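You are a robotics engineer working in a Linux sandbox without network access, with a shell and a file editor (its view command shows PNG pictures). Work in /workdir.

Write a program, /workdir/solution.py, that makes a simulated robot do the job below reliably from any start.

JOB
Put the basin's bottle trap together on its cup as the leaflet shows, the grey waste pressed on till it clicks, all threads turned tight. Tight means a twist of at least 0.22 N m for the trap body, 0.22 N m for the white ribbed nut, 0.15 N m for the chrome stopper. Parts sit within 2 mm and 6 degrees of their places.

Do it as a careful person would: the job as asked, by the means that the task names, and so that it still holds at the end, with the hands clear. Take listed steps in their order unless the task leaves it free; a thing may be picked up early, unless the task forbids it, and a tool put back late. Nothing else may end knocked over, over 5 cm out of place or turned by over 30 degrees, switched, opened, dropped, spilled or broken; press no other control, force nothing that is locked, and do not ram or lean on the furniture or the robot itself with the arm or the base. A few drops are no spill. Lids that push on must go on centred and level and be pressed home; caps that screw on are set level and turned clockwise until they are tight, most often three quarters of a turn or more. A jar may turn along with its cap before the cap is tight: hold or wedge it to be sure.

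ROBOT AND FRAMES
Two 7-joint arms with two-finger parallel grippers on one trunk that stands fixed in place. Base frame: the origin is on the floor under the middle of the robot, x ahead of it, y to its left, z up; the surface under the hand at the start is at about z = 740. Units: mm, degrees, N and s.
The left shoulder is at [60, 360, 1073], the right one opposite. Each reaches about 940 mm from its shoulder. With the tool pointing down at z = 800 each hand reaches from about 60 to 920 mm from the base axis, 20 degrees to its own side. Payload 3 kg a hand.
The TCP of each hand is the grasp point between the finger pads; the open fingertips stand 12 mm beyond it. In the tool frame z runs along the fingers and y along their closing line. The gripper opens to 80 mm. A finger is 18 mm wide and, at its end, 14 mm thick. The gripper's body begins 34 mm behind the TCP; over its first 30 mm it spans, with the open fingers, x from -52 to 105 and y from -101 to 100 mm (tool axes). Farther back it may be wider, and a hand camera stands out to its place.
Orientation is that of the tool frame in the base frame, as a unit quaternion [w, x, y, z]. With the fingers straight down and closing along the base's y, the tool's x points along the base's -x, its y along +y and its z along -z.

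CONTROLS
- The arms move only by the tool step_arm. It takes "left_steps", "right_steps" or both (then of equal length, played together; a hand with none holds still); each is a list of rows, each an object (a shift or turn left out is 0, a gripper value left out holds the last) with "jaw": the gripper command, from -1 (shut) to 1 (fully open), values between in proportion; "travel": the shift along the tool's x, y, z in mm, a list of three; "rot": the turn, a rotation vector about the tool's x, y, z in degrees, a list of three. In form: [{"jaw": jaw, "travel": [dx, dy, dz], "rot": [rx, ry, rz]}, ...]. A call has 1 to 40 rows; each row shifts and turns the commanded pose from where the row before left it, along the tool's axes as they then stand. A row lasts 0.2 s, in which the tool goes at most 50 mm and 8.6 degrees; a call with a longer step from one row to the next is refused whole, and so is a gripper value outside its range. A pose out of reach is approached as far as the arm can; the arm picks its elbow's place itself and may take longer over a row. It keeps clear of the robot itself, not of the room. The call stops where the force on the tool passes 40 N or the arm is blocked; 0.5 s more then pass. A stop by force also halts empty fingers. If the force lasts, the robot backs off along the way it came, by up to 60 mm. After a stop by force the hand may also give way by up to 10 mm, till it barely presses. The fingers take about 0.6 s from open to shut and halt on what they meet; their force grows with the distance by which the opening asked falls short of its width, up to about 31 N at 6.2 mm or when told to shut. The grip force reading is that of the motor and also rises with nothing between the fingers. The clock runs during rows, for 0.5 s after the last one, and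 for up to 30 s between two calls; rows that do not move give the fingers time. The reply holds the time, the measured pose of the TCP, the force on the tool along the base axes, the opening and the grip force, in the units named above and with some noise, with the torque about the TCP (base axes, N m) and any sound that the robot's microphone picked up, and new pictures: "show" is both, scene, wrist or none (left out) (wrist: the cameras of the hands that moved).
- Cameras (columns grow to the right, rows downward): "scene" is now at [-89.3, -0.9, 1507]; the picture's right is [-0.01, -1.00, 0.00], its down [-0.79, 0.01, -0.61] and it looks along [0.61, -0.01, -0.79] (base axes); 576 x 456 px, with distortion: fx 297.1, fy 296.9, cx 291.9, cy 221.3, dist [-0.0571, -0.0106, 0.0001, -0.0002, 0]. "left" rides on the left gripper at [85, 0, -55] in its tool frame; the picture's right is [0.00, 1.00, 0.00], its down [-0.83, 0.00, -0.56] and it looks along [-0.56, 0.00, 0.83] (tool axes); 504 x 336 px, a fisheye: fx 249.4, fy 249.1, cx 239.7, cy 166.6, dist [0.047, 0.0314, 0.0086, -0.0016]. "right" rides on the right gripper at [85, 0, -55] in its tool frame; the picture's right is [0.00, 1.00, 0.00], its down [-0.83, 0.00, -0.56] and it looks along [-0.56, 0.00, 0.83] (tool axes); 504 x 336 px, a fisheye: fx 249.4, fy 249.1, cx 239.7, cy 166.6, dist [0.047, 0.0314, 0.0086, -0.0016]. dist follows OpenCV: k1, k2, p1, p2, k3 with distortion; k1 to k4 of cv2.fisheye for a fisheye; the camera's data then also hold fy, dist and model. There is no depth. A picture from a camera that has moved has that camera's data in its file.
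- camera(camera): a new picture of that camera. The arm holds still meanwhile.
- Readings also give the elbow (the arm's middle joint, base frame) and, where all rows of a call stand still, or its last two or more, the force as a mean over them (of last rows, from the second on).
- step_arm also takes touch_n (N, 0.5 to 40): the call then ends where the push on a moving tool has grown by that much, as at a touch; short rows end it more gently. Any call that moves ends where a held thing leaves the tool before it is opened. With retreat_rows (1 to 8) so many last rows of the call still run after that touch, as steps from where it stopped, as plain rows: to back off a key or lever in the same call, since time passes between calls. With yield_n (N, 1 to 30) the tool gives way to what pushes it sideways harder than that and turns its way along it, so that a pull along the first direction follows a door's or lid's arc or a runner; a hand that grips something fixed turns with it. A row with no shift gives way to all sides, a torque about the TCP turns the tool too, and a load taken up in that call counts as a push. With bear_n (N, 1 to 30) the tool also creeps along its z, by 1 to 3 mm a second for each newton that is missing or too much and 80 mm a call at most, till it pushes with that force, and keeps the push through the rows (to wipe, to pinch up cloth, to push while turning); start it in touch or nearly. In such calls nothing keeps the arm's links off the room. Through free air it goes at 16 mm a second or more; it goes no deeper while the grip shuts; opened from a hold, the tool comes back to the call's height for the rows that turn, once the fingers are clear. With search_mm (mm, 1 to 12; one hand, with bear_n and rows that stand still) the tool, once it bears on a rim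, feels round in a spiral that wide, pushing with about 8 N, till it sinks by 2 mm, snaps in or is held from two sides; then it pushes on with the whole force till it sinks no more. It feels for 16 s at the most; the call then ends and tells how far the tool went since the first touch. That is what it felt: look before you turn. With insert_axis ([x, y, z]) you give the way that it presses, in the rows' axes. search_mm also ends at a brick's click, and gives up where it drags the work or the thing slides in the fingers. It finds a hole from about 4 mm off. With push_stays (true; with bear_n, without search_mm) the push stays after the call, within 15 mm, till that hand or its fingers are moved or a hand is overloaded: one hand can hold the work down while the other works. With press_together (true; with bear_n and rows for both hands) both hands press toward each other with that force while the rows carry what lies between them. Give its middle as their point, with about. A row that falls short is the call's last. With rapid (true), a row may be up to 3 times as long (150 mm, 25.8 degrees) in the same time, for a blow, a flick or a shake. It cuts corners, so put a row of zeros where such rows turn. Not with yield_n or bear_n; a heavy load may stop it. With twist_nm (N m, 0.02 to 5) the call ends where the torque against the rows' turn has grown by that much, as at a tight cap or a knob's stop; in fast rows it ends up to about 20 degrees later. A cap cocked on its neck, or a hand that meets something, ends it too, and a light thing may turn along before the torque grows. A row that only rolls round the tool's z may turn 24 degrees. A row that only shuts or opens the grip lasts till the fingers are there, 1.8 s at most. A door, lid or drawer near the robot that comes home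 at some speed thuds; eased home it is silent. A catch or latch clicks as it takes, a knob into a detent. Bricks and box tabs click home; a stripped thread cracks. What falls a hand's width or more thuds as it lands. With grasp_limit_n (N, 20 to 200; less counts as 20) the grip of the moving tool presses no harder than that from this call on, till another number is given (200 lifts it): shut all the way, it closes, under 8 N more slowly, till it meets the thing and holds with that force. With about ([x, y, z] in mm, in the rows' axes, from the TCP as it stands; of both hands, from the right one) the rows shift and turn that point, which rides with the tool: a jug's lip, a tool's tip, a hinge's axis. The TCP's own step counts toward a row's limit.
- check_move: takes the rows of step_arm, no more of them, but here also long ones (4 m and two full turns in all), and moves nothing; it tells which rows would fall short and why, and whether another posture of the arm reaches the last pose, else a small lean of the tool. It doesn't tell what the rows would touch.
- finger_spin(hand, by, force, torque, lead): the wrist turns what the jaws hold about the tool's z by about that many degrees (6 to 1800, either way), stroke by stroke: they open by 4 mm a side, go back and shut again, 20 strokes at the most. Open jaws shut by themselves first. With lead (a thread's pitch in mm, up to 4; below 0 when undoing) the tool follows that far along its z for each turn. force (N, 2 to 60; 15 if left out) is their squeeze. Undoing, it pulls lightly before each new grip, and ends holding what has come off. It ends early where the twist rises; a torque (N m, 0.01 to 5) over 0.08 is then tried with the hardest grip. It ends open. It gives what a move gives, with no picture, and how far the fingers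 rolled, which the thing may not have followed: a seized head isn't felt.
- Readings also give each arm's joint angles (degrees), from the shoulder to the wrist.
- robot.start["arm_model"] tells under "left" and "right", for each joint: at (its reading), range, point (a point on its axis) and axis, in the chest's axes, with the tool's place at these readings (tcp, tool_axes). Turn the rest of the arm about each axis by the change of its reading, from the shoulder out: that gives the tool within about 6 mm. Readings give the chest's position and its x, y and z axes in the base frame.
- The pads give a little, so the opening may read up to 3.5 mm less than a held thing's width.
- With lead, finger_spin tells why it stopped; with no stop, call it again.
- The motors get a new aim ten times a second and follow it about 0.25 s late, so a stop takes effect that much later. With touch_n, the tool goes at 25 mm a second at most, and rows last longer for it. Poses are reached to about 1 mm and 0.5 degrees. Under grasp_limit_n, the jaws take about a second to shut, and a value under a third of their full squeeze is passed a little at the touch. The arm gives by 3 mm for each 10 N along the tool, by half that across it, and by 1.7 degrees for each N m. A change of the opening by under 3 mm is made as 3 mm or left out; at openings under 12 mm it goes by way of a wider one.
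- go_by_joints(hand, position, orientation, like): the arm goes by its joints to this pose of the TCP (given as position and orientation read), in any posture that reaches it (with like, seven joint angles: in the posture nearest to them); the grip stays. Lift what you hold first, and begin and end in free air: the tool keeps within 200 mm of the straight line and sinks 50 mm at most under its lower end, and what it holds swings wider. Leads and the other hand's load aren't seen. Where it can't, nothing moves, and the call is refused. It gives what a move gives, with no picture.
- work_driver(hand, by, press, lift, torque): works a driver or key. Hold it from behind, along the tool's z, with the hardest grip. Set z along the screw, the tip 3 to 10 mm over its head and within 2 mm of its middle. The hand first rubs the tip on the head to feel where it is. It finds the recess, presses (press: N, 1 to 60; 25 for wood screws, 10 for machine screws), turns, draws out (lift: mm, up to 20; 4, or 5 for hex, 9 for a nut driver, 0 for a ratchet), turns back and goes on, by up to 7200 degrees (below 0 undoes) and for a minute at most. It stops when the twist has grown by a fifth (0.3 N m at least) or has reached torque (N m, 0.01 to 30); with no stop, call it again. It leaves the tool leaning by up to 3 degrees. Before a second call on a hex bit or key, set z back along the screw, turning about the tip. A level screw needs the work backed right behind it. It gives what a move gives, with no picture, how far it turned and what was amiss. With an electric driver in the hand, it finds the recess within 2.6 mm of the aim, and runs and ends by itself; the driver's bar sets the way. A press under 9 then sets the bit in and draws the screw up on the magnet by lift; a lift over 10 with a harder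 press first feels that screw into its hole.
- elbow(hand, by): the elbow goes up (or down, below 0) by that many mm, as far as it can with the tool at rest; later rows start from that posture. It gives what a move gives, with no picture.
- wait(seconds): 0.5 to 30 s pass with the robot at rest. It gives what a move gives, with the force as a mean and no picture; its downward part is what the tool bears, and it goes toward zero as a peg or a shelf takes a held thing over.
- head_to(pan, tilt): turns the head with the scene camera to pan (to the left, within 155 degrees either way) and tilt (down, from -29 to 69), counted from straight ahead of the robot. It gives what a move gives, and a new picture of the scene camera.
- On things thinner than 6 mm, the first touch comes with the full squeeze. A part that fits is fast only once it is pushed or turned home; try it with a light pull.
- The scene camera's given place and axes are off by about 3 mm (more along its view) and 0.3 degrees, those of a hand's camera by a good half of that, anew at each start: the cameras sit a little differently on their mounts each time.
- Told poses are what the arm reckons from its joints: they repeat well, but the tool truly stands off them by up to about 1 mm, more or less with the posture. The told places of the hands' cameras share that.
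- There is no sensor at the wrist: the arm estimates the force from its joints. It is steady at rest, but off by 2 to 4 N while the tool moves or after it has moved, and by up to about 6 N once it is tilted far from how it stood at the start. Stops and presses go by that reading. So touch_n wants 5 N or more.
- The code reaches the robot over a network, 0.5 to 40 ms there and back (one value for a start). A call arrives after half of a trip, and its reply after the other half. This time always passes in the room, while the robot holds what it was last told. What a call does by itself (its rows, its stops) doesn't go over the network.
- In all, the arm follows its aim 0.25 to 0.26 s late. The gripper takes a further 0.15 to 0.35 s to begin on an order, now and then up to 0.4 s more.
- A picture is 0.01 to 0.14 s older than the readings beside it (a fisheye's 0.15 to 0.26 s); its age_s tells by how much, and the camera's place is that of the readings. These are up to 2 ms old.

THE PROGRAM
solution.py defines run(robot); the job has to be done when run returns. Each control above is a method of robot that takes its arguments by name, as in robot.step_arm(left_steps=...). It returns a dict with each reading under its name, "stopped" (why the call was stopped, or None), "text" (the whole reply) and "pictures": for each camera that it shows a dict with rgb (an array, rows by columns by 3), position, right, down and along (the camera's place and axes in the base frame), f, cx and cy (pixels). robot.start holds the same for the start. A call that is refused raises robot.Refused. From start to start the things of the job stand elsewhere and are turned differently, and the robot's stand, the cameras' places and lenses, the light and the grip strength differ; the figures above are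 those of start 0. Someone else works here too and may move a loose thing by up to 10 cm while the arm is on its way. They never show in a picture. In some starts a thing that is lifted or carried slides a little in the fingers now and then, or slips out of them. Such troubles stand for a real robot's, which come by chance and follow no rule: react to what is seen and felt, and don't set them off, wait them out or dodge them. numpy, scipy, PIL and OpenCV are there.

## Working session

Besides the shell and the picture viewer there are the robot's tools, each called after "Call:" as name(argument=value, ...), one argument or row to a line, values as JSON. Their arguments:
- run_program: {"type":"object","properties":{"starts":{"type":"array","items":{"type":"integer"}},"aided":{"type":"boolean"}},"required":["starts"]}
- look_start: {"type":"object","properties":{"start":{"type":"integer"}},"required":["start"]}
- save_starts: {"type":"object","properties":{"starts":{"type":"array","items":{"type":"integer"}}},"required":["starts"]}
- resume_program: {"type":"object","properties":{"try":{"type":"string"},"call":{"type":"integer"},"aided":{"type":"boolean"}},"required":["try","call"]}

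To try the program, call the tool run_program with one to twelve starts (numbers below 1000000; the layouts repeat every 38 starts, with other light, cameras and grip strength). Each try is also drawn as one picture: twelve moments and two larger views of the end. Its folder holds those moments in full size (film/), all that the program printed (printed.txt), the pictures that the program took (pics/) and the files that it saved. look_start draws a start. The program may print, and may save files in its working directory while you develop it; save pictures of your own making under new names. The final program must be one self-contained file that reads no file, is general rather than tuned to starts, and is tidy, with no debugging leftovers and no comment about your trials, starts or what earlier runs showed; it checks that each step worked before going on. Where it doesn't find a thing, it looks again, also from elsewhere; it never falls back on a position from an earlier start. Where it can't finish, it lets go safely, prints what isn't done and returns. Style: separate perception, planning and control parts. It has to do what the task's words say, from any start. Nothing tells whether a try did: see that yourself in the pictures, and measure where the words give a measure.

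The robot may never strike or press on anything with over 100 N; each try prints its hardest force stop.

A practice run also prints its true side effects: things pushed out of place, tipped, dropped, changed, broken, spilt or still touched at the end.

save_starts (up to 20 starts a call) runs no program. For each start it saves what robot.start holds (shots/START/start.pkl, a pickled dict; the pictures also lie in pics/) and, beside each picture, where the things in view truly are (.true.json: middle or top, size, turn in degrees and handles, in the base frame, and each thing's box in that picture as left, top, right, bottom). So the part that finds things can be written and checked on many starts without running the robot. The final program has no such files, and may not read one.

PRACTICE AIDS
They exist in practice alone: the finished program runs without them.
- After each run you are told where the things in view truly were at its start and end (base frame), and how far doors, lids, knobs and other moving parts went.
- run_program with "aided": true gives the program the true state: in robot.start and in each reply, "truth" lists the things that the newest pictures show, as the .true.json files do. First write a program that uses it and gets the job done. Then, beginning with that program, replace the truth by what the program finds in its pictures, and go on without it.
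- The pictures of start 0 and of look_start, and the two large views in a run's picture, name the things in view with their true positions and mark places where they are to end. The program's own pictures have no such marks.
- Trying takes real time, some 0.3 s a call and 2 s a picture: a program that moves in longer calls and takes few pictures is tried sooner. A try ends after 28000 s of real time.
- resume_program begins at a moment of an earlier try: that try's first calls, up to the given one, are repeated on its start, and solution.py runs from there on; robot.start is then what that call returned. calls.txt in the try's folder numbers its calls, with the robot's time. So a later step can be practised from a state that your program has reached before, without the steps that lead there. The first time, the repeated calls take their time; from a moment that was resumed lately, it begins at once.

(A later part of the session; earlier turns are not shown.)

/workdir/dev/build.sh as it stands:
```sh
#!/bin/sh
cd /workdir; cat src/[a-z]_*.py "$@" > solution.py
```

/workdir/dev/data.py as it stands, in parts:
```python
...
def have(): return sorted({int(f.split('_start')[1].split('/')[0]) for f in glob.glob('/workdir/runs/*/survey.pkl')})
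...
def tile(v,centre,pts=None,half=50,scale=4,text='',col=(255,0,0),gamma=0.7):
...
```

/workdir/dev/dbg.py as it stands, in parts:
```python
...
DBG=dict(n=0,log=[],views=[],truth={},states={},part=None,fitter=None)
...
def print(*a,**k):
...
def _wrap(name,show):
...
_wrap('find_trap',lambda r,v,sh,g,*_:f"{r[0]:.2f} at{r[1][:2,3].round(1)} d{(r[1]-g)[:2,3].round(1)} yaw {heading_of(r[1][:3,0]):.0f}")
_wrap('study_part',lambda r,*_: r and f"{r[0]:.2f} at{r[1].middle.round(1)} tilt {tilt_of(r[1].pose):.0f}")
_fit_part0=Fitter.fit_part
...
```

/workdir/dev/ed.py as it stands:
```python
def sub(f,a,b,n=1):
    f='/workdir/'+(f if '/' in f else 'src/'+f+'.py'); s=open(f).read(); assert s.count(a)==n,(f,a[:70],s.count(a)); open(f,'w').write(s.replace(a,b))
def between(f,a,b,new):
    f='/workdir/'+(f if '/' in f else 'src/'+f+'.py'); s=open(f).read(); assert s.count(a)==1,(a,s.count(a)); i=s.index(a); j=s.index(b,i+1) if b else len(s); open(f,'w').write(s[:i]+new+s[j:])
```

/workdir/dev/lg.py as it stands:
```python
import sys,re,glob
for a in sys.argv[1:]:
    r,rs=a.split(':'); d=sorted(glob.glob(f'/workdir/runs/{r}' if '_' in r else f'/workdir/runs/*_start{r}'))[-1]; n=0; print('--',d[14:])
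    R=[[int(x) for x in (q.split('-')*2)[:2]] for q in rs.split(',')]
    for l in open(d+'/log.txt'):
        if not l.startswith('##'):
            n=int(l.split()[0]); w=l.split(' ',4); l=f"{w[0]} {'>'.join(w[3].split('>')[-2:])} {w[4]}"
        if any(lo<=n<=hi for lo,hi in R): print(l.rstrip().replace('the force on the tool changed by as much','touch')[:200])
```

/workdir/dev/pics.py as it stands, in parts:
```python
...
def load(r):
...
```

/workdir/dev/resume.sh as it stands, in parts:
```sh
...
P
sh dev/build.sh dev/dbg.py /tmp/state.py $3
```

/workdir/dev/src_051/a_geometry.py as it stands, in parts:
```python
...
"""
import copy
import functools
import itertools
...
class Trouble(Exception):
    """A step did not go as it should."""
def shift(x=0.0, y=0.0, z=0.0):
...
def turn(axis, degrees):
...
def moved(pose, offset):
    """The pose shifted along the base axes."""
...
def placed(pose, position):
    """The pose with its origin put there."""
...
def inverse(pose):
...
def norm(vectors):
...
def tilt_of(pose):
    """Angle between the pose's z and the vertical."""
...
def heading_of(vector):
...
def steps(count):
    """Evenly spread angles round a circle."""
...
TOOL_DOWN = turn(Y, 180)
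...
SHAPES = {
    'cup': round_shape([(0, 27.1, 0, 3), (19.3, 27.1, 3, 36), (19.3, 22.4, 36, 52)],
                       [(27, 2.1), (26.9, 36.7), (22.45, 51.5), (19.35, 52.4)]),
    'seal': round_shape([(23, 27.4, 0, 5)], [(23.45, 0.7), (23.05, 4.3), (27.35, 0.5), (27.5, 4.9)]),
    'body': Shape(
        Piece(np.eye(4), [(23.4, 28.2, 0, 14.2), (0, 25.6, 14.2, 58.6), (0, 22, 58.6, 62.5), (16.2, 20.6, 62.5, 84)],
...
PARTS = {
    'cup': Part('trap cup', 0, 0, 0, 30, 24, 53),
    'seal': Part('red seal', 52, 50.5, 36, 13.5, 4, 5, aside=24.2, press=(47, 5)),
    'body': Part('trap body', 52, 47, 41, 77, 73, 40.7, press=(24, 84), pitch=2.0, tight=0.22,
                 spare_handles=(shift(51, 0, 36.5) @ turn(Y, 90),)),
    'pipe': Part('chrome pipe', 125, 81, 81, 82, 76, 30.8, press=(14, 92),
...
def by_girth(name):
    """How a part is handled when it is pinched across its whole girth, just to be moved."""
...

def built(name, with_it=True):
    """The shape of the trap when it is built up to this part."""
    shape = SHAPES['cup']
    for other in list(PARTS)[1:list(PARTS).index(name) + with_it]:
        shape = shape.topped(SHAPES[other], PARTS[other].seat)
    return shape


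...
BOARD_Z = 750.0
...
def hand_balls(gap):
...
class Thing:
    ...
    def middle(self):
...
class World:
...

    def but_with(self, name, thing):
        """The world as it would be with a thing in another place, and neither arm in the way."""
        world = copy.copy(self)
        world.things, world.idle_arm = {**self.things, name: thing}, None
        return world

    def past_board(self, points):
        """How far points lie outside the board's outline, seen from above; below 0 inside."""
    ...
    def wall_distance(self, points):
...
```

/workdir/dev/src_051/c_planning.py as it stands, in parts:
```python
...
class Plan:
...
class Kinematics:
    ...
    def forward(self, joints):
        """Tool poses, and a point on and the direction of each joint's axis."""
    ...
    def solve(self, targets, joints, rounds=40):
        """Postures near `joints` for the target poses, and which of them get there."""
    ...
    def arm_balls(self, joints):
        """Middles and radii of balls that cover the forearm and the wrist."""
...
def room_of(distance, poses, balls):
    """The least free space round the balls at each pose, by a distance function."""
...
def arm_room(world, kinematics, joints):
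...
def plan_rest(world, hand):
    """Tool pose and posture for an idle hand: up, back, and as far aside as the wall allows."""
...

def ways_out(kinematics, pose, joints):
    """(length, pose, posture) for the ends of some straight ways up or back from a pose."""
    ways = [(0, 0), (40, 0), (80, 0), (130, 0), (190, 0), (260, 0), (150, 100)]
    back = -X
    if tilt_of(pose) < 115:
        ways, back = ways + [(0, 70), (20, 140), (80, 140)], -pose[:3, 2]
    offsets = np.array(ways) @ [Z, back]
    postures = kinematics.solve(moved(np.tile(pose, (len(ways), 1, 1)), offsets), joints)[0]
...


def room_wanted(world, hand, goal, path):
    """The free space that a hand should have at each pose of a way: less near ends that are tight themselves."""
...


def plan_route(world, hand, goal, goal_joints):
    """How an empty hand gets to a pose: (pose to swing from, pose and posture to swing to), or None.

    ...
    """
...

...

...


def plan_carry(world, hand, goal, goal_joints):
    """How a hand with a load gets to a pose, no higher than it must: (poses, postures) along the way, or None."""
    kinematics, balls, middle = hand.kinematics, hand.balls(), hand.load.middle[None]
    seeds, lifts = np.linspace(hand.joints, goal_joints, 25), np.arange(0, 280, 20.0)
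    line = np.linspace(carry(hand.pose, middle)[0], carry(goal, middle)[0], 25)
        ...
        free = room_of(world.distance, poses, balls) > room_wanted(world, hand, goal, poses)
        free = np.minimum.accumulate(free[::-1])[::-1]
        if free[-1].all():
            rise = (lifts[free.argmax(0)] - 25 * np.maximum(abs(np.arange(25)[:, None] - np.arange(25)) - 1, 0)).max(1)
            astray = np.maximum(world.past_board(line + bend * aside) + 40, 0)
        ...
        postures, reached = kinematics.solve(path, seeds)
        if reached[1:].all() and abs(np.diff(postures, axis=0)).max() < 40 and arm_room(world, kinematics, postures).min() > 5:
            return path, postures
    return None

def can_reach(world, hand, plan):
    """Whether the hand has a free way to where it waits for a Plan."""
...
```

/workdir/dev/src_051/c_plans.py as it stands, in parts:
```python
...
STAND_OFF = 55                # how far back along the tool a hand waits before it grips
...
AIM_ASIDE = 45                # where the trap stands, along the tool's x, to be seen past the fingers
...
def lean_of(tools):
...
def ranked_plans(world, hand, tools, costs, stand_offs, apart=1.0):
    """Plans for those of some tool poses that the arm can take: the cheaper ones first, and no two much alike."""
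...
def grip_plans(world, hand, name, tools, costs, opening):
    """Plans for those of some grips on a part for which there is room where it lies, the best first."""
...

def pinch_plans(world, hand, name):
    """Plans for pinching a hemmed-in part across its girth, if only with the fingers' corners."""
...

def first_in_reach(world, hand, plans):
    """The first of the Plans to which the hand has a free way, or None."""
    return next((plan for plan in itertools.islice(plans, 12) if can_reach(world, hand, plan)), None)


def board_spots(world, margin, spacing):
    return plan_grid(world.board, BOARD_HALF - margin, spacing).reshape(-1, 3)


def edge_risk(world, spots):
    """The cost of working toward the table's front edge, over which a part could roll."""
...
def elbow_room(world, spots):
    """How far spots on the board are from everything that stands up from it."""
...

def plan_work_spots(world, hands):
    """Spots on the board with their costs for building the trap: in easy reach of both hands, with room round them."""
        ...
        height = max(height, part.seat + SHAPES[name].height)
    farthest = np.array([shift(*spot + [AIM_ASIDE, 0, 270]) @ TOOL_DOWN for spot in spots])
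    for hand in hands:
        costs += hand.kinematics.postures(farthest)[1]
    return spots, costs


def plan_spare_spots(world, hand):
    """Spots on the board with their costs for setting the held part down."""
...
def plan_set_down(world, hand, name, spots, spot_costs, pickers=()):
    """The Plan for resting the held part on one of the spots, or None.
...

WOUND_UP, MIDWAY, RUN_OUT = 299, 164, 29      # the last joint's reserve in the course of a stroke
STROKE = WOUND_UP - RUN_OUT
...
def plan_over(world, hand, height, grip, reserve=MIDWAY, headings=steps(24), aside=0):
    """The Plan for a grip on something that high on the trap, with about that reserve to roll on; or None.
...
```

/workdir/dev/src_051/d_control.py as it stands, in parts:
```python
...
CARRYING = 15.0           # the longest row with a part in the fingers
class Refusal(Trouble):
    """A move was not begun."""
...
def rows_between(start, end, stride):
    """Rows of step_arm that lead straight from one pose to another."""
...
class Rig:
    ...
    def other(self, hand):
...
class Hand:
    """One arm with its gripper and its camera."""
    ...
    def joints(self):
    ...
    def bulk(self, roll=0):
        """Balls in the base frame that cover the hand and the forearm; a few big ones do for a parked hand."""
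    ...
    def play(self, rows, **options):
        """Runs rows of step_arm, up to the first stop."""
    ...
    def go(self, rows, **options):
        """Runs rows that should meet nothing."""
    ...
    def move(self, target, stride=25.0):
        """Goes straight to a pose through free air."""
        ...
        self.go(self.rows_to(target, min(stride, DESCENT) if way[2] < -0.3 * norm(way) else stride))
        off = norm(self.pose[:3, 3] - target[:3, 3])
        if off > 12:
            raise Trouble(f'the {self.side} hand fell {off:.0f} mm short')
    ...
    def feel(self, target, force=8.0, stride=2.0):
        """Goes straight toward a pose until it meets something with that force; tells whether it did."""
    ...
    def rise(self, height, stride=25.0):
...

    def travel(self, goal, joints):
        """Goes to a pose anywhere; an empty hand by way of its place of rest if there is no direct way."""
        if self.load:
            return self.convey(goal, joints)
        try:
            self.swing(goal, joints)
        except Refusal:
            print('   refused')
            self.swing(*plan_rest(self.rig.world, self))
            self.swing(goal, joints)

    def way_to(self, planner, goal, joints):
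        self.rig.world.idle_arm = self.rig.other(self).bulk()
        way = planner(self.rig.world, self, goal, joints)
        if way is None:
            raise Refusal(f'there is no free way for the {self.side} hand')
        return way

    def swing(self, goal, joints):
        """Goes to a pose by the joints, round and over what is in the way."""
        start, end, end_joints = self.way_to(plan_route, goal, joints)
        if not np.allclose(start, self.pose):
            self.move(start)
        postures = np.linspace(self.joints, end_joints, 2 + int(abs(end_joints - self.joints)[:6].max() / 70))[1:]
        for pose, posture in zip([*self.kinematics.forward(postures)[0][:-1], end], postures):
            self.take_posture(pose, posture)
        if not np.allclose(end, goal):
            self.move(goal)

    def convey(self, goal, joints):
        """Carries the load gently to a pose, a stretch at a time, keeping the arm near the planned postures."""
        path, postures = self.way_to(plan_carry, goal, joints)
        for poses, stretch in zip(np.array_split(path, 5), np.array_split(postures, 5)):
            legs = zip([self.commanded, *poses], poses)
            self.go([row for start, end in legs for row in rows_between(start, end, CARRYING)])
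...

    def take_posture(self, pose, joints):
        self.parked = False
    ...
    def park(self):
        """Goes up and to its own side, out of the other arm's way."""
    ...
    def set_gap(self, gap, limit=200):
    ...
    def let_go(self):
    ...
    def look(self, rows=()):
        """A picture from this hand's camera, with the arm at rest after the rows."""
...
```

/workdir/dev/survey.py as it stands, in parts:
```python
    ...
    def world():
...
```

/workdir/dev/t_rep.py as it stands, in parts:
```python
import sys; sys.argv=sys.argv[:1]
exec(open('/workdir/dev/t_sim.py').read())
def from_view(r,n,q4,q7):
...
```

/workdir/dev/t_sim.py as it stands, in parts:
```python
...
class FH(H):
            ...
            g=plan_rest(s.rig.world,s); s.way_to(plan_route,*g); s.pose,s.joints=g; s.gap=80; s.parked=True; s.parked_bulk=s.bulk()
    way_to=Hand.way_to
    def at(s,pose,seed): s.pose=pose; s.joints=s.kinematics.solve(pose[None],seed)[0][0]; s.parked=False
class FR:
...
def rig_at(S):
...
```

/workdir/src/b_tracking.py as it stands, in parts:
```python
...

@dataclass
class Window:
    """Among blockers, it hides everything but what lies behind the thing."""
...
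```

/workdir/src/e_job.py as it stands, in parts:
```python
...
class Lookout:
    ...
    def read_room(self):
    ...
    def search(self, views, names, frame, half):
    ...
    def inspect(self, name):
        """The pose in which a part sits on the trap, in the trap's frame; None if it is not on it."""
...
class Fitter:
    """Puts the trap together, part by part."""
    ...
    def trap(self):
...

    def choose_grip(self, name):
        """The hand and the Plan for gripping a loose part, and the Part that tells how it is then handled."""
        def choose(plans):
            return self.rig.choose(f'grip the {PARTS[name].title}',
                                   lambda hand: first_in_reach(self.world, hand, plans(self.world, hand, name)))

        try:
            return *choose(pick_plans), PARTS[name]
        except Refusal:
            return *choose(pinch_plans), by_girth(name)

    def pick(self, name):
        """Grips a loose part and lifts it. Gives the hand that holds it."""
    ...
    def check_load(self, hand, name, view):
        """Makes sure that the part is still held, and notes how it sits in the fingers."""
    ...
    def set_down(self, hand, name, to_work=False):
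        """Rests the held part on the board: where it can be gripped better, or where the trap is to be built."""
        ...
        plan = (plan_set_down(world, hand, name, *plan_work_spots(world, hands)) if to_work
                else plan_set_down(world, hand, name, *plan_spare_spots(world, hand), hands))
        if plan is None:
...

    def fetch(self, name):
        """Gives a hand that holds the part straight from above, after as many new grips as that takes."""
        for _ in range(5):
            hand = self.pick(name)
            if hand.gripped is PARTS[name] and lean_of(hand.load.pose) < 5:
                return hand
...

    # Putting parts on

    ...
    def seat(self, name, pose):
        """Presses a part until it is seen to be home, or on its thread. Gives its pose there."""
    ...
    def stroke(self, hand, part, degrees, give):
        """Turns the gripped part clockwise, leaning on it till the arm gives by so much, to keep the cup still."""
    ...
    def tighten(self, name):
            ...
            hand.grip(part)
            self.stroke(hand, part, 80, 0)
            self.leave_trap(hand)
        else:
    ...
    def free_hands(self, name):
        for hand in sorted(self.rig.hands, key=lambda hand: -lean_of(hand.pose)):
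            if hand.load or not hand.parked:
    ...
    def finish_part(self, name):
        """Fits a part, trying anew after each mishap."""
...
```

```bash
cd /workdir && export OMP_NUM_THREADS=1 OPENBLAS_NUM_THREADS=1 && PYTHONPATH=dev python - <<'E'
from ed import sub, between
sub('a_geometry',"import copy\n","import contextlib\nimport copy\n")
between('c_planning','def plan_route','def plan_carry','''def ease_of(world, hand, goal, postures):
    """How much room an arm has along a way, as a share of what it should have."""
    path = hand.kinematics.forward(postures)[0]
    if path[:, 0, 3].min() < NEAREST:
        return 0.0
    wanted = np.maximum(room_wanted(world, hand, goal, path), 8)
    return min((room_of(world.distance, path, hand.balls()) / wanted).min(),
               arm_room(world, hand.kinematics, postures).min() / 15)


def plan_route(world, hand, goal, goal_joints):
    """How an empty hand gets to a pose: (pose to swing from, pose and posture to swing to), or None.

    The bits before and after the swing are straight lines. A swing is fast, so it must not come
    down to a height at which something might stand unseen.
    """
    kinematics, balls = hand.kinematics, hand.balls()
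    pairs = itertools.product(ways_out(world, hand, hand.pose, hand.joints), ways_out(world, hand, goal, goal_joints))
    tight = []
    for (_, start, start_joints), (_, end, end_joints) in sorted(pairs, key=lambda pair: pair[0][0] + pair[1][0]):
        swing = np.linspace(start_joints, end_joints, 40)
        path = kinematics.forward(swing)[0]
        lowest = room_of(lambda points: points[..., 2], path, balls)
        sunk = np.maximum.accumulate(lowest) - lowest
        if ((sunk < 25) | (room_of(world.headroom, path, balls) > 10)).all():
            ease = ease_of(world, hand, goal, swing)
            if ease >= 1:
                return start, end, end_joints
            if ease > 0.5:
                tight.append((ease, (start, end, end_joints)))
    return max(tight, key=lambda route: route[0])[1] if tight else None


''')
between('c_planning','def ways_out','def room_wanted','''def ways_out(world, hand, pose, joints):
    """(length, pose, posture) for the ends of the free, straight ways up or back from a pose."""
    kinematics, balls = hand.kinematics, hand.balls()
    ways, back = [(40, 0), (80, 0), (130, 0), (190, 0), (260, 0), (150, 100)], -X
    if tilt_of(pose) < 115:
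        ways, back = ways + [(0, 70), (20, 140), (80, 140)], -pose[:3, 2]
    offsets = np.array(ways) @ [Z, back]
    postures = kinematics.solve(moved(np.tile(pose, (len(ways), 1, 1)), offsets), joints)[0]
    least = min(room_of(world.distance, pose, balls) - 6, 6)
    return [(0, pose, joints)] + [
        way for way in zip(norm(offsets), kinematics.forward(postures)[0], postures)
        if room_of(world.distance, kinematics.forward(np.linspace(joints, way[2], 8))[0], balls).min() > least]


''')
sub('c_planning',"""        free = np.minimum.accumulate(free[::-1])[::-1]
        if free[-1].all():
""","""        free = free[:-2] & free[1:-1] & free[2:]
        if free.any(0).all():
""")
sub('c_planning',"np.arange(0, 280, 20.0)","np.arange(0, 320, 20.0)")
sub('c_planning',"""        if reached[1:].all() and abs(np.diff(postures, axis=0)).max() < 40 and arm_room(world, kinematics, postures).min() > 5:
""","""        if reached[1:].all() and abs(np.diff(postures, axis=0)).max() < 40 and ease_of(world, hand, goal, postures) > 0.5:
""")
between('c_planning','def can_reach',None,'''def plan_detour(world, hand, goal, goal_joints):
    """A roundabout way to a pose, by two of many scattered postures: (poses, postures) along it, or None."""
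    kinematics, chance = hand.kinematics, np.random.default_rng(0)
    seeds = hand.joints + chance.uniform(-0.3, 1.3, (160, 1)).clip(0, 1) * (goal_joints - hand.joints)
    stops, reached = kinematics.solve(moved(kinematics.forward(seeds)[0], chance.normal(60 * Z, 110, (160, 3))), seeds)

    def leg(start, end):
        return np.linspace(start, end, 6 + int(abs((end - start) / [1, 1, 1, 1, 2, 2, 4]).max() / 2))

    def free(start, end):
        return ease_of(world, hand, goal, leg(start, end)) > 0.7

    firsts = [stop for stop in stops[reached] if free(hand.joints, stop)]
    lasts = [stop for stop in stops[reached] if free(stop, goal_joints)]
    ways = sorted(([hand.joints, first, last, goal_joints] for first in firsts for last in lasts),
                  key=lambda way: norm(np.diff(way, axis=0)[:, :6]).sum())
    for way in ways[:300]:
        if free(*way[1:3]):
            postures = np.vstack([leg(*ends)[1:] for ends in itertools.pairwise(way)])
            return kinematics.forward(postures)[0], postures
    return None


def can_reach(world, hand, plan, roundabout=False):
    """Whether the hand has a free way to where it waits for a Plan."""
    planner = plan_detour if roundabout else plan_carry if hand.load else plan_route
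    return planner(world, hand, hand.kinematics.forward(plan.joints[None])[0][0], plan.joints) is not None
''')
sub('c_planning',"@dataclass\nclass Plan:","NEAREST = 220             # how far ahead of the trunk's axis a travelling hand stays\n\n\n@dataclass\nclass Plan:")
between('c_plans','def first_in_reach','def board_spots','''def first_in_reach(world, hand, plans):
    """The first of the Plans to which the hand has a direct way, or else a roundabout one; or None."""
    plans, spare = itertools.tee(plans)
    direct = (plan for plan in itertools.islice(plans, 12) if can_reach(world, hand, plan))
    roundabout = (plan for plan in itertools.islice(spare, 3) if can_reach(world, hand, plan, roundabout=True))
    return next(itertools.chain(direct, roundabout), None)


''')
between('d_control','    def travel(','    def take_posture','''    def travel(self, goal, joints):
        """Goes to a pose anywhere: in a swing if the hand is empty and has a direct way, and otherwise gently."""
        task = self.rig.world, self, goal, joints
        self.rig.world.idle_arm = self.rig.other(self).bulk()
        if not self.load and (route := plan_route(*task)):
            with contextlib.suppress(Refusal):
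                return self.swing(goal, *route)
        way = (self.load and plan_carry(*task)) or plan_detour(*task)
        if way is None:
            raise Refusal(f'there is no free way for the {self.side} hand')
        self.convey(goal, *way)

    def swing(self, goal, start, end, end_joints):
        """Goes to a pose by the joints, with a straight bit before and after."""
        if not np.allclose(start, self.pose):
            self.move(start)
        postures = np.linspace(self.joints, end_joints, 2 + int(abs(end_joints - self.joints)[:6].max() / 70))[1:]
        for pose, posture in zip([*self.kinematics.forward(postures)[0][:-1], end], postures):
            self.take_posture(pose, posture)
        if not np.allclose(end, goal):
            self.move(goal)

    def convey(self, goal, path, postures):
        """Follows a way in rows, a stretch at a time, keeping the arm near the planned postures."""
        for poses, stretch in zip(np.array_split(path, len(path) // 5), np.array_split(postures, len(path) // 5)):
            legs = itertools.pairwise([self.commanded, *poses])
            self.go([row for start, end in legs for row in rows_between(start, end, CARRYING)])
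            if abs(self.joints - stretch[-1]).max() > 20 or norm((self.pose - poses[-1])[:3, 3]) > 5:
                with contextlib.suppress(Refusal):
                    self.take_posture(poses[-1], stretch[-1])
            self.check_arrival(poses[-1])
        self.move(goal)

''')
sub('d_control',"""        off = norm(self.pose[:3, 3] - target[:3, 3])
""","""        self.check_arrival(target)

    def check_arrival(self, target):
        off = norm(self.pose[:3, 3] - target[:3, 3])
""")
sub('d_control',"            self.swing(*plan_rest(self.rig.world, self))\n            if self.load is None:","            self.travel(*plan_rest(self.rig.world, self))\n            if self.load is None:")
sub('dev/dbg.py',"_wrap('study_part'","_wrap('plan_detour',lambda r,*_: r and f\"n{len(r[0])} top {r[0][:,2,3].max():.0f}\")\n_wrap('study_part'")
sub('dev/t_sim.py',"    way_to=Hand.way_to\n","""    def way_to(s,planner,g,j):
        s.rig.world.idle_arm=s.rig.other(s).bulk(); w=planner(s.rig.world,s,g,j)
        if w is None:
            w=plan_detour(s.rig.world,s,g,j); print('[detour %s]'%planner.__name__,end=' ')
        if w is None: raise Refusal('no free way '+planner.__name__)
        return w
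""")
E
cat > /tmp/a.py <<'E'
exec(open('/workdir/dev/t_rep.py').read())
for a in(('051_start23',311,99,-88),('051_start26',517,148,-130)):
    R,W,h,name=from_view(*a); t=time.time()
    p=plan_set_down(W,h,name,*plan_spare_spots(W,h),R.hands); print(p and p.cost,time.time()-t)
    for pl in(plan_carry,plan_detour):
        t=time.time(); w=pl(W,h,moved(p.tool,55*Z),p.joints); print(pl.__name__,w and w[0][::4,:3,3].round().tolist(),time.time()-t)
A=pickle.load(open('runs/051_start3/states.pkl','rb')); S=A[max(k for k in A if k<=720)]
R=rig_at(S); W=R.world; W.things={'cup':Thing(built('stopper'),shift(502.3,15.7,750))}; l,r=R.hands
T=shift(502.2,16.2,1021)@turn(Z,-70)@TOOL_DOWN; l.at(T,np.array([-30,15,0,120,0,55,-78.])); l.gap=51; print(l.joints)
T=shift(435.3,-100.6,820)@turn(Z,heading_of([65.9,112.8]))@turn(Y,90)
for roll in(0,180):
    J,s=r.kinematics.postures((T@turn(Z,roll)@shift(z=130))[None]); r.at(T@turn(Z,roll),J[0]); print(r.joints,s); W.idle_arm=l.bulk()
    for pl in(plan_route,plan_detour):
        t=time.time(); w=pl(W,r,*plan_rest(W,r)); print(pl.__name__,w is not None,time.time()-t, arm_room(W,r.kinematics,r.joints[None]))
    print(w and w[0][::4,:3,3].round().tolist())
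E
python /tmp/a.py
```

```text
[ 71.45  43.02  -7.87  98.81 -41.76  26.99 -88.88]
2.881175649321148 2.6198737621307373
plan_carry [[383.0, -272.0, 819.0], [406.0, -193.0, 818.0], [435.0, -120.0, 817.0], [478.0, -57.0, 817.0], [534.0, -6.0, 818.0], [603.0, 35.0, 819.0], [678.0, 70.0, 820.0]] 0.20794963836669922
plan_detour [[398.0, -267.0, 832.0], [453.0, -241.0, 884.0], [499.0, -208.0, 935.0], [536.0, -169.0, 986.0], [543.0, -158.0, 998.0], [562.0, -139.0, 980.0], [596.0, -97.0, 943.0], [626.0, -52.0, 907.0], [651.0, -5.0, 872.0], [670.0, 45.0, 838.0]] 1.1491341590881348
[  -5.09   12.31    6.55  148.35   44.47   23.84 -129.29]
28.1727824176407 10.800215244293213
plan_carry None 0.3125436305999756
plan_detour [[492.0, -335.0, 819.0], [517.0, -309.0, 828.0], [537.0, -285.0, 839.0], [553.0, -263.0, 851.0], [560.0, -253.0, 857.0], [562.0, -245.0, 856.0], [564.0, -214.0, 852.0], [562.0, -187.0, 847.0], [558.0, -163.0, 843.0], [552.0, -143.0, 839.0], [545.0, -127.0, 835.0]] 1.7572500705718994
[ 37.11   5.12   0.76 119.83  -0.09  55.04 -32.08]
[   8.86   32.22    5.6   152.59  133.98   91.11 -185.45] [0.28]
plan_route False 1.588815689086914 [61.44]
plan_detour False 4.578379392623901 [61.44]
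None
[ -5.38  34.02  17.18 151.8  130.04  85.61  -9.62] [0.21]
plan_route False 1.3453576564788818 [17.88]
plan_detour False 4.921113967895508 [17.88]
None
```

```bash
cd /workdir && export OMP_NUM_THREADS=1 OPENBLAS_NUM_THREADS=1 && python dev/lg.py 3:700-708 | cut -c1-150; cat > /tmp/a.py <<'E'
exec(open('/workdir/dev/t_rep.py').read())
A=pickle.load(open('runs/051_start3/states.pkl','rb')); S=A[max(k for k in A if k<=720)]
R=rig_at(S); W=R.world; W.things={'cup':Thing(built('stopper'),shift(502.3,15.7,750))}; l,r=R.hands
T=shift(502.2,16.2,1021)@turn(Z,-25)@TOOL_DOWN; l.at(T,np.array([-30,15,0,120,0,55,-78.])); l.gap=51; print(l.joints)
T=shift(435.3,-100.6,820)@turn(Z,heading_of([65.9,112.8]))@turn(Y,90)
roll=180
J,s=r.kinematics.postures((T@turn(Z,roll)@shift(z=130))[None]); r.at(T@turn(Z,roll),J[0]); print(r.joints,s); W.idle_arm=l.bulk()
g,j=plan_rest(W,r); print(W.wall,g[:3,3],j,room_of(W.distance,g,r.balls()),arm_room(W,r.kinematics,j[None]))
m,rad=r.kinematics.arm_balls(j[None]); print(m,W.wall_distance(m)-rad)
E
python /tmp/a.py
```

```text
-- 051_start3
700 swing>take_posture l [502.0 15.6 999.3] F[0.3 1.0 -1.7] Tz0.03 g51.1/0 q121/-52
701 align>move l [505.4 20.1 993.8] F[-0.8 0.9 -1.5] Tz-0.06 g51.1/0 q122/-53
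702 come_over>align l [502.2 15.7 983.6] F[1.1 1.6 0.0] Tz0.03 g51.1/0 q122/-52
##    aligned 0 [-0.25  0.21] [0. 0.]
703 come_round>feel l [502.4 15.6 965.7] F[0.1 -0.1 0.3] Tz0.01 g51.1/0 q123/-52
##    hold 8 45 3.1 [-1. -3. 70.] [ 0.5   0.87 -0.  ]
704 tighten l [502.5 15.5 965.9] F[-0.6 0.2 0.2] Tz0.03 g51.1/0 q123/-60
705 grip>set_gap l [502.5 15.5 965.9] F[-0.5 0.3 0.2] Tz0.03 g35.2/32 q123/-60
706 swing>move r [380.8 -279.8 1338.1] F[0.1 -0.3 -1.1] Tz-0.13 g79.9/0 q112/14
707 swing>take_posture r [386.7 -134.2 1170.6] F[1.4 1.9 0.1] Tz0.06 g79.9/0 q141/14
708 swing>take_posture r [432.6 -186.1 1014.1] F[3.3 4.5 0.5] Tz-0.22 g79.9/0 q169/14
[ 37.07   5.13   0.8  119.82  -0.09  55.05  12.92]
[ -5.38  34.02  17.18 151.8  130.04  85.61  -9.62] [0.21]
560.0 [ 380. -280. 1150.] [ 13.51 -42.1    0.39 145.07   0.28  77.03  13.74] 63.911792331847266 [3.88]
[[[ 294.46 -300.85 1357.  ]
  [ 199.13 -324.28 1358.45]
  [ 103.81 -347.71 1359.9 ]
  [   8.48 -371.14 1361.35]
  [ -86.85 -394.57 1362.81]
  [ 309.9  -363.99 1357.  ]
  [ 279.02 -237.71 1357.  ]]] [[ 85.83  62.84  44.85  26.86   3.88  31.91 159.74]]
```

```bash
cd /workdir && export OMP_NUM_THREADS=1 OPENBLAS_NUM_THREADS=1 && PYTHONPATH=dev python - <<'E'
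from ed import sub, between
between('c_planning','def ease_of','def plan_route','''def ease_of(world, hand, goal, goal_joints, postures):
    """How much room an arm has along a part of its way to a goal, as a share of what it should have."""
    path = hand.kinematics.forward(postures)[0]
    if path[:, 0, 3].min() < min(NEAREST, hand.pose[0, 3] - 20, goal[0, 3] - 20):
        return 0.0
    wanted = np.maximum(room_wanted(world, hand, goal, path), 8)
    first, last, *between = arm_room(world, hand.kinematics, np.vstack([hand.joints, goal_joints, postures]))
    return min((room_of(world.distance, path, hand.balls()) / wanted).min(), 1 + (min(between) - min(first, last, 15)) / 15)


''')
sub('c_planning',"ease_of(world, hand, goal, swing)","ease_of(world, hand, goal, goal_joints, swing)")
sub('c_planning',"""        if reached[1:].all() and abs(np.diff(postures, axis=0)).max() < 40 and ease_of(world, hand, goal, postures) > 0.5:
""","""        smooth = reached[1:].all() and abs(np.diff(postures, axis=0)).max() < 40
        if smooth and ease_of(world, hand, goal, goal_joints, postures) > 0.5:
""")
sub('c_planning',"ease_of(world, hand, goal, leg(start, end))","ease_of(world, hand, goal, goal_joints, leg(start, end))")
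E
cat >> /tmp/a.py <<'E'
for pl in(plan_route,plan_detour):
    t=time.time(); w=pl(W,r,*plan_rest(W,r)); print(pl.__name__,w is not None,time.time()-t)
print(w and w[0][::4,:3,3].round().tolist())
E
python /tmp/a.py | tail -n 3
```

```text
plan_route True 0.642552375793457
plan_detour True 5.2259604930877686
[[439.0, -101.0, 829.0], [451.0, -104.0, 865.0], [457.0, -109.0, 901.0], [460.0, -118.0, 936.0], [460.0, -121.0, 945.0], [447.0, -118.0, 959.0], [422.0, -120.0, 984.0], [400.0, -130.0, 1004.0], [385.0, -147.0, 1022.0], [375.0, -170.0, 1040.0], [372.0, -197.0, 1061.0], [373.0, -226.0, 1087.0], [377.0, -257.0, 1120.0]]
```

```bash
cd /workdir && cat > dev/drops.py <<'E'
import sys,re,glob
for pat in sys.argv[1:]:
  for f in sorted(glob.glob(f'/workdir/runs/{pat}*/log.txt')):
    L=open(f).read().split('\n')
    for i,l in enumerate(L):
        if l.startswith('## While') and ('left the tool' in l or 'slipped' in l):
            p=next(x for x in L[i::-1] if not x.startswith('##')); w=p.split(' ',4)
            nxt=next((x for x in L[i:] if x.startswith('## study') or 'inspect '+w[2] in x),'')
            pre=next((x for x in L[i::-1] if x.startswith('## study')),'')
            print(f.split('/')[-2],w[0],w[2],'>'.join(w[3].split('>')[-3:]),re.search(r'\[.*?\]',w[4])[0],'| was',pre[19:].split('tilt')[-1],'| ->',re.sub(r'\s+',' ',nxt[3:].replace('study_part','')))
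E
python dev/drops.py 048 050 051
```

```text
048_start19 31 cup fetch>pick>look [507.2 -123.0 835.0] | was  0 | ->  0.56 at[ 507.6 -123.2 776. ] tilt 0
048_start19 133 body set_down>travel>swing [627.6 -303.7 1070.0] | was  89 | ->  inspect body 0.16 [ 2.3 -0.5 9.6] 4.1
048_start31 227 pipe fetch>pick>look [770.5 -110.4 886.6] | was  0 | ->  inspect pipe 0.17 [ 0.5 -2.6 10.1] 4.6
048_start4 220 pipe take_aim>travel>swing [714.8 48.7 930.0] | was  0 | ->  inspect pipe 0.19 [ 4. -0.3 40.1] 5.3
048_start9 55 seal take_aim>travel>swing [562.8 37.0 854.6] | was  0 | ->  inspect seal 0.0 [ 0. 0.1 -1.8] 0.0
050_start16 155 body fetch>pick>look [740.8 144.5 877.8] | was  0 | ->  0.53 at[736.6 146. 792. ] tilt 0
050_start16 297 pipe fetch>pick>look [776.0 118.5 887.0] | was  0 | ->  0.06 at[799.5 103.3 765.8] tilt 90
050_start23 506 waste set_down>travel>swing [477.4 -102.3 959.4] | was  138 | ->  0.10 at[ 459.9 -134.5 776.8] tilt 73
051_start11 33 cup fetch>pick>look [499.6 81.7 835.4] | was  0 | ->  0.62 at[499.5 81. 776. ] tilt 0
051_start11 75 seal fetch>pick>look [434.6 248.9 811.4] | was  0 | ->  0.69 at[454.8 236. 760.5] tilt 0
051_start11 165 body travel>convey>move [505.1 355.5 882.7] | was  93 | ->  0.05 at[464.9 388.6 791.1] tilt 75
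051_start11 193 body fetch>pick>look [550.8 510.5 822.1] | was  93 | ->  0.45 at[522. 519.3 766.6] tilt 93
051_start19 144 body fetch>pick>look [592.8 -221.4 881.7] | was  0 | ->  0.17 at[ 629.6 -265. 774.7] tilt 101
051_start4 69 seal lower>bring_over>align [592.5 124.9 817.4] | was  0 | ->  inspect seal 1.04 [-0.3 0.4 12.1] 0.0
051_start4 341 nut take_aim>travel>convey [494.4 308.1 826.7] | was  15 | ->  0.72 at[495.5 299.7 761. ] tilt 0
051_start5 69 seal bring_over>align>move [632.1 -133.2 834.2] | was  0 | ->  inspect seal 1.09 [-0.5 0.5 13.9] 0.0
051_start8 346 washer take_aim>travel>convey [593.6 111.5 856.2] | was  0 | ->  0.69 at[610.3 117.5 754.5] tilt 0
051_start9 242 pipe take_aim>travel>convey [599.4 -84.7 906.7] | was  0 | ->  0.33 at[602.9 -86. 796. ] tilt 0
051_start9 321 washer take_aim>travel>convey [586.3 5.6 978.5] | was  21 | ->  inspect washer 0.0 [-0.2 -0.4 10. ] 0.0
051_start9 519 waste fetch>pick>look [513.2 -257.0 832.4] | was  0 | ->  0.45 at[ 513. -219.2 776.7] tilt 73
051_start9 541 waste set_down>travel>convey [552.8 -147.3 834.1] | was  73 | ->  0.25 at[ 592.7 -116.2 776.8] tilt 73
051_start9 717 strainer take_aim>travel>convey [463.1 214.2 816.0] | was  22 | ->  0.50 at[451.6 203.3 756. ] tilt 0
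051_start9 738 strainer take_aim>travel>convey [626.9 164.0 878.6] | was  0 | ->  0.50 at[628.5 171.7 756. ] tilt 0
```

```bash
cd /workdir && export OMP_NUM_THREADS=1 OPENBLAS_NUM_THREADS=1 && PYTHONPATH=dev python - <<'E'
from ed import sub, between
sub('a_geometry','def built(name','''def by_foot(name):
    """How a part that lies upside down is handled."""
    return replace(PARTS[name], width=2 * SHAPES[name].pieces[0].tubes[0][1] - 1, grip=-4.5)


def built(name''')
sub('a_geometry','''    def but_with(self, name, thing):
        """The world as it would be with a thing in another place, and neither arm in the way."""
        world = copy.copy(self)
        world.things, world.idle_arm = {**self.things, name: thing}, None
        return world
''','''    def but_with(self, name, thing):
        """The world as it would be with a thing in another place or gone, and neither arm in the way."""
        world = copy.copy(self)
        world.things = {key: value for key, value in {**self.things, name: thing}.items() if value}
        world.idle_arm = None
        return world
''')
sub('c_plans','def pinch_plans','''def foot_plans(world, hand, name):
    """Plans for gripping a part by its foot, if it lies upside down."""
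    pose, part = world.things[name].pose, by_foot(name)
    tools = np.array([pose @ turn(Z, heading) @ shift(z=part.grip) for heading in steps(36)])
    return grip_plans(world, hand, name, tools, 0, part.opening) if tilt_of(pose) > 150 else ()


def pinch_plans''')
sub('c_plans','''    farthest = np.array([shift(*spot + [AIM_ASIDE, 0, 270]) @ TOOL_DOWN for spot in spots])
    for hand in hands:
        costs += hand.kinematics.postures(farthest)[1]
    return spots, costs
''','''    return spots, costs + sum(stretch_over(hand, spots) for hand in hands)


def plan_slide(world, hands):
    """The shift along the board that takes the trap to the best work spot with nothing in the way."""
    place, world = world.things['cup'].pose[:3, 3], world.but_with('cup', None)
    spots, costs = plan_work_spots(world, hands)
    room = elbow_room(world, np.linspace(place, spots, 12))
    costs = np.where(room.min(0) > min(room[0, 0] - 3, 66), costs + norm(spots - place) / 200, np.inf)
    return (spots[costs.argmin()] - place) * np.isfinite(costs.min())
''')
sub('c_plans','def plan_work_spots','''def stretch_over(hand, spots):
    """The strain of working over a trap that stands on each of the spots; infinite out of reach."""
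    return hand.kinematics.postures(np.array([shift(*spot + [AIM_ASIDE, 0, 270]) @ TOOL_DOWN for spot in spots]))[1]


def plan_work_spots''')
sub('c_plans','WOUND_UP, MIDWAY, RUN_OUT =','''def plan_hand_over(world, giver, taker, name):
    """The Plans by which two hands meet in the air, so that the taker gets a straight grip on the part; or None."""
    part, world = PARTS[name], world.but_with(name, None)
    across = -90 if giver.side == 'left' else 90
    ways = [turn(Z, across + veer) @ turn(Y, 90) @ turn(Z, roll) for veer in (-25, 0, 25) for roll in (135, 225)]
    tools = np.array([moved(way, spot + height * Z)
                      for spot in board_spots(world, 70, 70) for height in (150, 230, 340) for way in ways])
    costs = (tools[:, 2, 3] - BOARD_Z) / 50 + (tools[:, 1, 3] / 120) ** 2 + edge_risk(world, tools[:, :3, 3])
    grips = [giver.load.pose @ turn(Z, heading) @ shift(z=part.grip) @ TOOL_DOWN for heading in steps(36)]
    grips = np.array(sorted(grips, key=lambda grip: abs(grip[1, 1]))[:2])     # with the fingers across the giver's
    back = shift(z=-STAND_OFF)

    def roomy(poses):
        room = np.minimum(*(room_of(world.distance, some, hand_balls(80)) for some in (poses, poses @ back)))
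        return np.where(room > 25, 0, np.inf)

    for give in itertools.islice(ranked_plans(world, giver, tools, costs + roomy(tools), tools, apart=0), 300):
        takes = give.tool @ grips
        for take in ranked_plans(world, taker, takes, roomy(takes), takes @ back):
            if take.cost < 5 and can_reach(world, giver, give) and can_reach(world, taker, take):
                return give, take
    return None


WOUND_UP, MIDWAY, RUN_OUT =''')
between('e_job','    def choose_grip','    def pick(','''    def choose_grip(self, name):
        """The hand and the Plan for gripping a loose part, and the Part that tells how it is then handled."""
        def planner(hand):
            return first_in_reach(self.world, hand, plans(self.world, hand, name))

        for plans, part in ((foot_plans, by_foot(name)), (pick_plans, PARTS[name]), (pinch_plans, by_girth(name))):
            with contextlib.suppress(Refusal):
                return *self.rig.choose('grip it', planner), part
        raise Refusal(f'neither hand can grip the {part.title}')

''')
between('e_job','    def fetch(','    # Putting parts on','''    def hand_over(self, giver, name):
        """Passes a part that is held by its foot to the other hand, which takes it by its top. Gives that hand."""
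        taker, part = self.rig.other(giver), PARTS[name]
        if not (plans := plan_hand_over(self.world, giver, taker, name)):
            raise Trouble(f'there is no room to turn the {part.title} over')
        give, take = plans
        giver.travel(give.tool, give.joints)
        taker.set_gap(part.opening)
        taker.travel(take.tool @ shift(z=-STAND_OFF), take.joints)
        grip = inverse(give.tool @ giver.load.pose) @ take.tool
        self.check_load(giver, name, giver.look())
        if taker.feel(placed(take.tool, (giver.pose @ giver.load.pose @ grip)[:3, 3]), 10.0, 3.0):
            raise Trouble(f'the fingers met something on the way to the {part.title}')
        taker.grip(part)
        taker.load = Thing(giver.load.shape, inverse(grip))
        giver.let_go()
        giver.move(giver.commanded @ shift(z=-STAND_OFF), 10.0)
        giver.park()
        self.world.idle_arm = giver.bulk()
        self.check_load(taker, name, taker.look())
        return taker

    def able_hands(self):
        """The hands that reach over the trap where it now stands."""
        hands = self.rig.hands
        return [hand for hand in hands if self.done and stretch_over(hand, [self.trap.pose[:3, 3]])[0] < np.inf] or hands

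    def fetch(self, name):
        """Gives a hand that holds the part straight from above, after as many new grips as that takes."""
        for _ in range(5):
            hand = self.pick(name)
            if hand.gripped == by_foot(name):
                hand = self.hand_over(hand, name)
            if hand not in self.able_hands():
                hand.setbacks += 3
            elif hand.gripped is PARTS[name] and lean_of(hand.load.pose) < 5:
                return hand
            self.set_down(hand, name)
        raise Trouble(f'the {PARTS[name].title} cannot be gripped straight')

''')
sub('e_job',"else plan_set_down(world, hand, name, *plan_spare_spots(world, hand), hands))","else plan_set_down(world, hand, name, *plan_spare_spots(world, hand), self.able_hands()))")
sub('e_job',"""        for _ in range(5):
            pose = self.seat(name, self.lookout.inspect(name))
""","""        for attempt in range(5):
            pose = self.seat(name, self.lookout.inspect(name))
""")
sub('e_job',"""            self.stroke(hand, part, 80, 0)
""","""            if attempt == 1:
                hand.move(moved(hand.commanded, plan_slide(self.world, self.rig.hands)), 8.0)
            self.stroke(hand, part, 80, 0)
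""")
sub('e_job',"key=lambda hand: -lean_of(hand.pose)):","key=lambda hand: (bool(hand.load), -lean_of(hand.pose))):")
E
cat > /tmp/a.py <<'E'
exec(open('/workdir/dev/t_rep.py').read())
for r in ('051_start3','051_start6','051_start8','051_start19','051_start11'):
  A=pickle.load(open(f'runs/{r}/states.pkl','rb'))
  for name in('nut','strainer','stopper'):
    S=next(S for S in A.values() if S['part']==name); R=rig_at(S); W=R.world; F=Fitter(R); T=W.things[name]
    T.pose=shift(*T.middle[:2],750+T.shape.height)@turn(Y,180); t=time.time()
    h,p,part=F.choose_grip(name); h.gap=part.width; W.things.pop(name); h.load=Thing(T.shape,inverse(p.tool)@T.pose); h.at(moved(p.tool,55*Z),p.joints)
    P=plan_hand_over(W,h,R.other(h),name)
    print(r,name,h.side,part==by_foot(name),P and [(round(q.cost,1),q.tool[:3,3].round().tolist(),q.tool[:3,0].round(1).tolist()) for q in P],round(time.time()-t))
    if P:
        h.at(P[0].tool,P[0].joints); o=R.other(h); o.gap=PARTS[name].opening; o.way_to(plan_route,P[1].tool@shift(z=-55),P[1].joints)
        o.at(P[1].tool,P[1].joints); o.load=Thing(T.shape,inverse(P[1].tool)@P[0].tool@h.load.pose); h.load=None; h.at(P[0].tool@shift(z=-55),P[0].joints); h.park(); W.idle_arm=h.bulk()
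        p=plan_over(W,o,W.things['cup'].shape.height+18,inverse(o.load.pose),aside=45); p and o.way_to(plan_carry,p.tool@shift(-45),p.joints)
E
python /tmp/a.py
```

```text
051_start3 nut right True [(np.float64(3.1), [638.0, 8.0, 900.0], [0.7, -0.0, 0.7]), (np.float64(0.1), [638.0, 39.0, 900.0], [-0.7, -0.0, 0.7])] 1
051_start3 strainer left True [(np.float64(3.1), [638.0, 8.0, 900.0], [-0.7, 0.0, 0.7]), (np.float64(0.1), [638.0, -12.0, 900.0], [-0.7, 0.0, -0.7])] 1
051_start3 stopper left True [(np.float64(3.1), [638.0, 8.0, 900.0], [-0.7, 0.0, 0.7]), (np.float64(0.1), [638.0, -18.0, 900.0], [-0.7, 0.0, -0.7])] 1
051_start6 nut left True [(np.float64(4.8), [783.0, 47.0, 980.0], [-0.7, 0.0, 0.7]), (np.float64(0.3), [783.0, 17.0, 980.0], [0.7, 0.0, 0.7])] 1
051_start6 strainer left True [(np.float64(4.8), [783.0, 47.0, 980.0], [-0.7, 0.0, 0.7]), (np.float64(0.4), [783.0, 27.0, 980.0], [0.7, 0.0, 0.7])] 1
051_start6 stopper right True [(np.float64(4.7), [784.0, -23.0, 980.0], [-0.7, 0.0, 0.7]), (np.float64(0.3), [784.0, 4.0, 980.0], [0.7, -0.0, 0.7])] 1
051_start8 nut right True [(np.float64(3.1), [595.0, 1.0, 900.0], [-0.6, 0.3, 0.7]), (np.float64(0.0), [608.0, 28.0, 900.0], [0.6, -0.3, 0.7])] 1
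051_start8 strainer left True [(np.float64(3.0), [595.0, 1.0, 900.0], [0.6, -0.3, 0.7]), (np.float64(0.1), [586.0, -18.0, 900.0], [-0.6, 0.3, 0.7])] 1
051_start8 stopper right False [(np.float64(3.1), [595.0, 1.0, 900.0], [0.6, -0.3, 0.7]), (np.float64(0.0), [602.0, 12.0, 902.0], [-0.6, 0.3, 0.7])] 2
051_start19 nut right True [(np.float64(3.0), [638.0, -12.0, 900.0], [0.6, 0.3, 0.7]), (np.float64(0.1), [625.0, 16.0, 900.0], [-0.6, -0.3, 0.7])] 1
051_start19 strainer left True [(np.float64(3.3), [651.0, 57.0, 900.0], [-0.6, -0.3, 0.7]), (np.float64(0.0), [660.0, 38.0, 900.0], [0.6, 0.3, 0.7])] 1
051_start19 stopper left True [(np.float64(3.3), [651.0, 57.0, 900.0], [-0.6, -0.3, 0.7]), (np.float64(0.0), [662.0, 33.0, 900.0], [0.6, 0.3, 0.7])] 1
051_start11 nut right True [(np.float64(3.1), [555.0, -23.0, 900.0], [0.6, 0.3, 0.7]), (np.float64(0.1), [542.0, 5.0, 900.0], [-0.6, -0.3, 0.7])] 1
051_start11 strainer left True [(np.float64(3.1), [555.0, -23.0, 900.0], [-0.6, -0.3, 0.7]), (np.float64(0.0), [564.0, -41.0, 900.0], [0.6, 0.3, 0.7])] 1
051_start11 stopper right True [(np.float64(3.1), [555.0, -23.0, 900.0], [0.6, 0.3, 0.7]), (np.float64(0.1), [544.0, 1.0, 900.0], [-0.6, -0.3, 0.7])] 1
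```

```bash
cd /workdir && export OMP_NUM_THREADS=1 OPENBLAS_NUM_THREADS=1 && PYTHONPATH=dev python - <<'E'
from ed import sub, between
sub('e_job',"if hand.gripped == by_foot(name):","if lean_of(hand.load.pose) > UPSIDE_DOWN and not PARTS[name].ring:")
sub('c_plans',"if tilt_of(pose) > 150 else ()","if tilt_of(pose) > UPSIDE_DOWN else ()")
sub('c_plans',"STAND_OFF = 55 ","UPSIDE_DOWN = 150         # the tilt from which on a part is turned over between the two hands\nSTAND_OFF = 55 ")
E
cat > dev/x_drop.py <<'E'


def _flip(F,name):
    hand=F.fetch(name); part=PARTS[name]; S=SHAPES[name]; flip=shift(z=S.height)@turn(Y,180)
    hand.load.pose=hand.load.pose@flip; PARTS[name]=replace(by_foot(name),grip=S.height+4.5); F.check_load=lambda *a:None
    try: hand=F.hand_over(hand,name)
    finally:
        PARTS[name]=part; del F.check_load
        for h in F.rig.hands:
            if h.load: h.load.pose=h.load.pose@flip
    F.set_down(hand,name)
def _drop(F,name,h):
    hand=F.fetch(name); W=F.world
    plan=plan_set_down(W,hand,name,*plan_spare_spots(W,hand))
    hand.travel(moved(plan.tool,55*Z),plan.joints); hand.rise(h-55)
    W.things[name]=Thing(hand.load.shape,plan.tool@hand.load.pose)
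    hand.play([{'travel':[-10,0,0]}]*2+[{'travel':[10,0,0],'jaw':min((hand.gap+(20 if PARTS[name].soft else 5))/40-1,1)}]+[{'travel':[10,0,0]}]*3); hand.play([{}]*3); hand.let_go()
    print('   DROPPED',name,h)
def _work(F):
    F.lookout.read_room(); F.finish_part('cup'); F.done.append('cup')
    jobs=[(n,f,a) for n in('stopper','strainer','nut') for f,a in((_flip,()),(_drop,(200,)),(_drop,(120,)),(lambda F,n:F.set_down(F.fetch(n),n),()))]
    for name,f,a in jobs:
        DBG['part']=name
        for k in range(3):
            try:
                if k: F.free_hands(name)
                f(F,name,*a); break
            except Trouble as e: print('While',name,f.__name__,e)
        else: F.free_hands(name)
Fitter.work=_work
E
sh dev/build.sh dev/dbg.py dev/x_drop.py && python -c "import solution" && python dev/names.py | grep -v "unused local"
```

```text
undefined STATE in _resume
unused globals []
unused methods []
```

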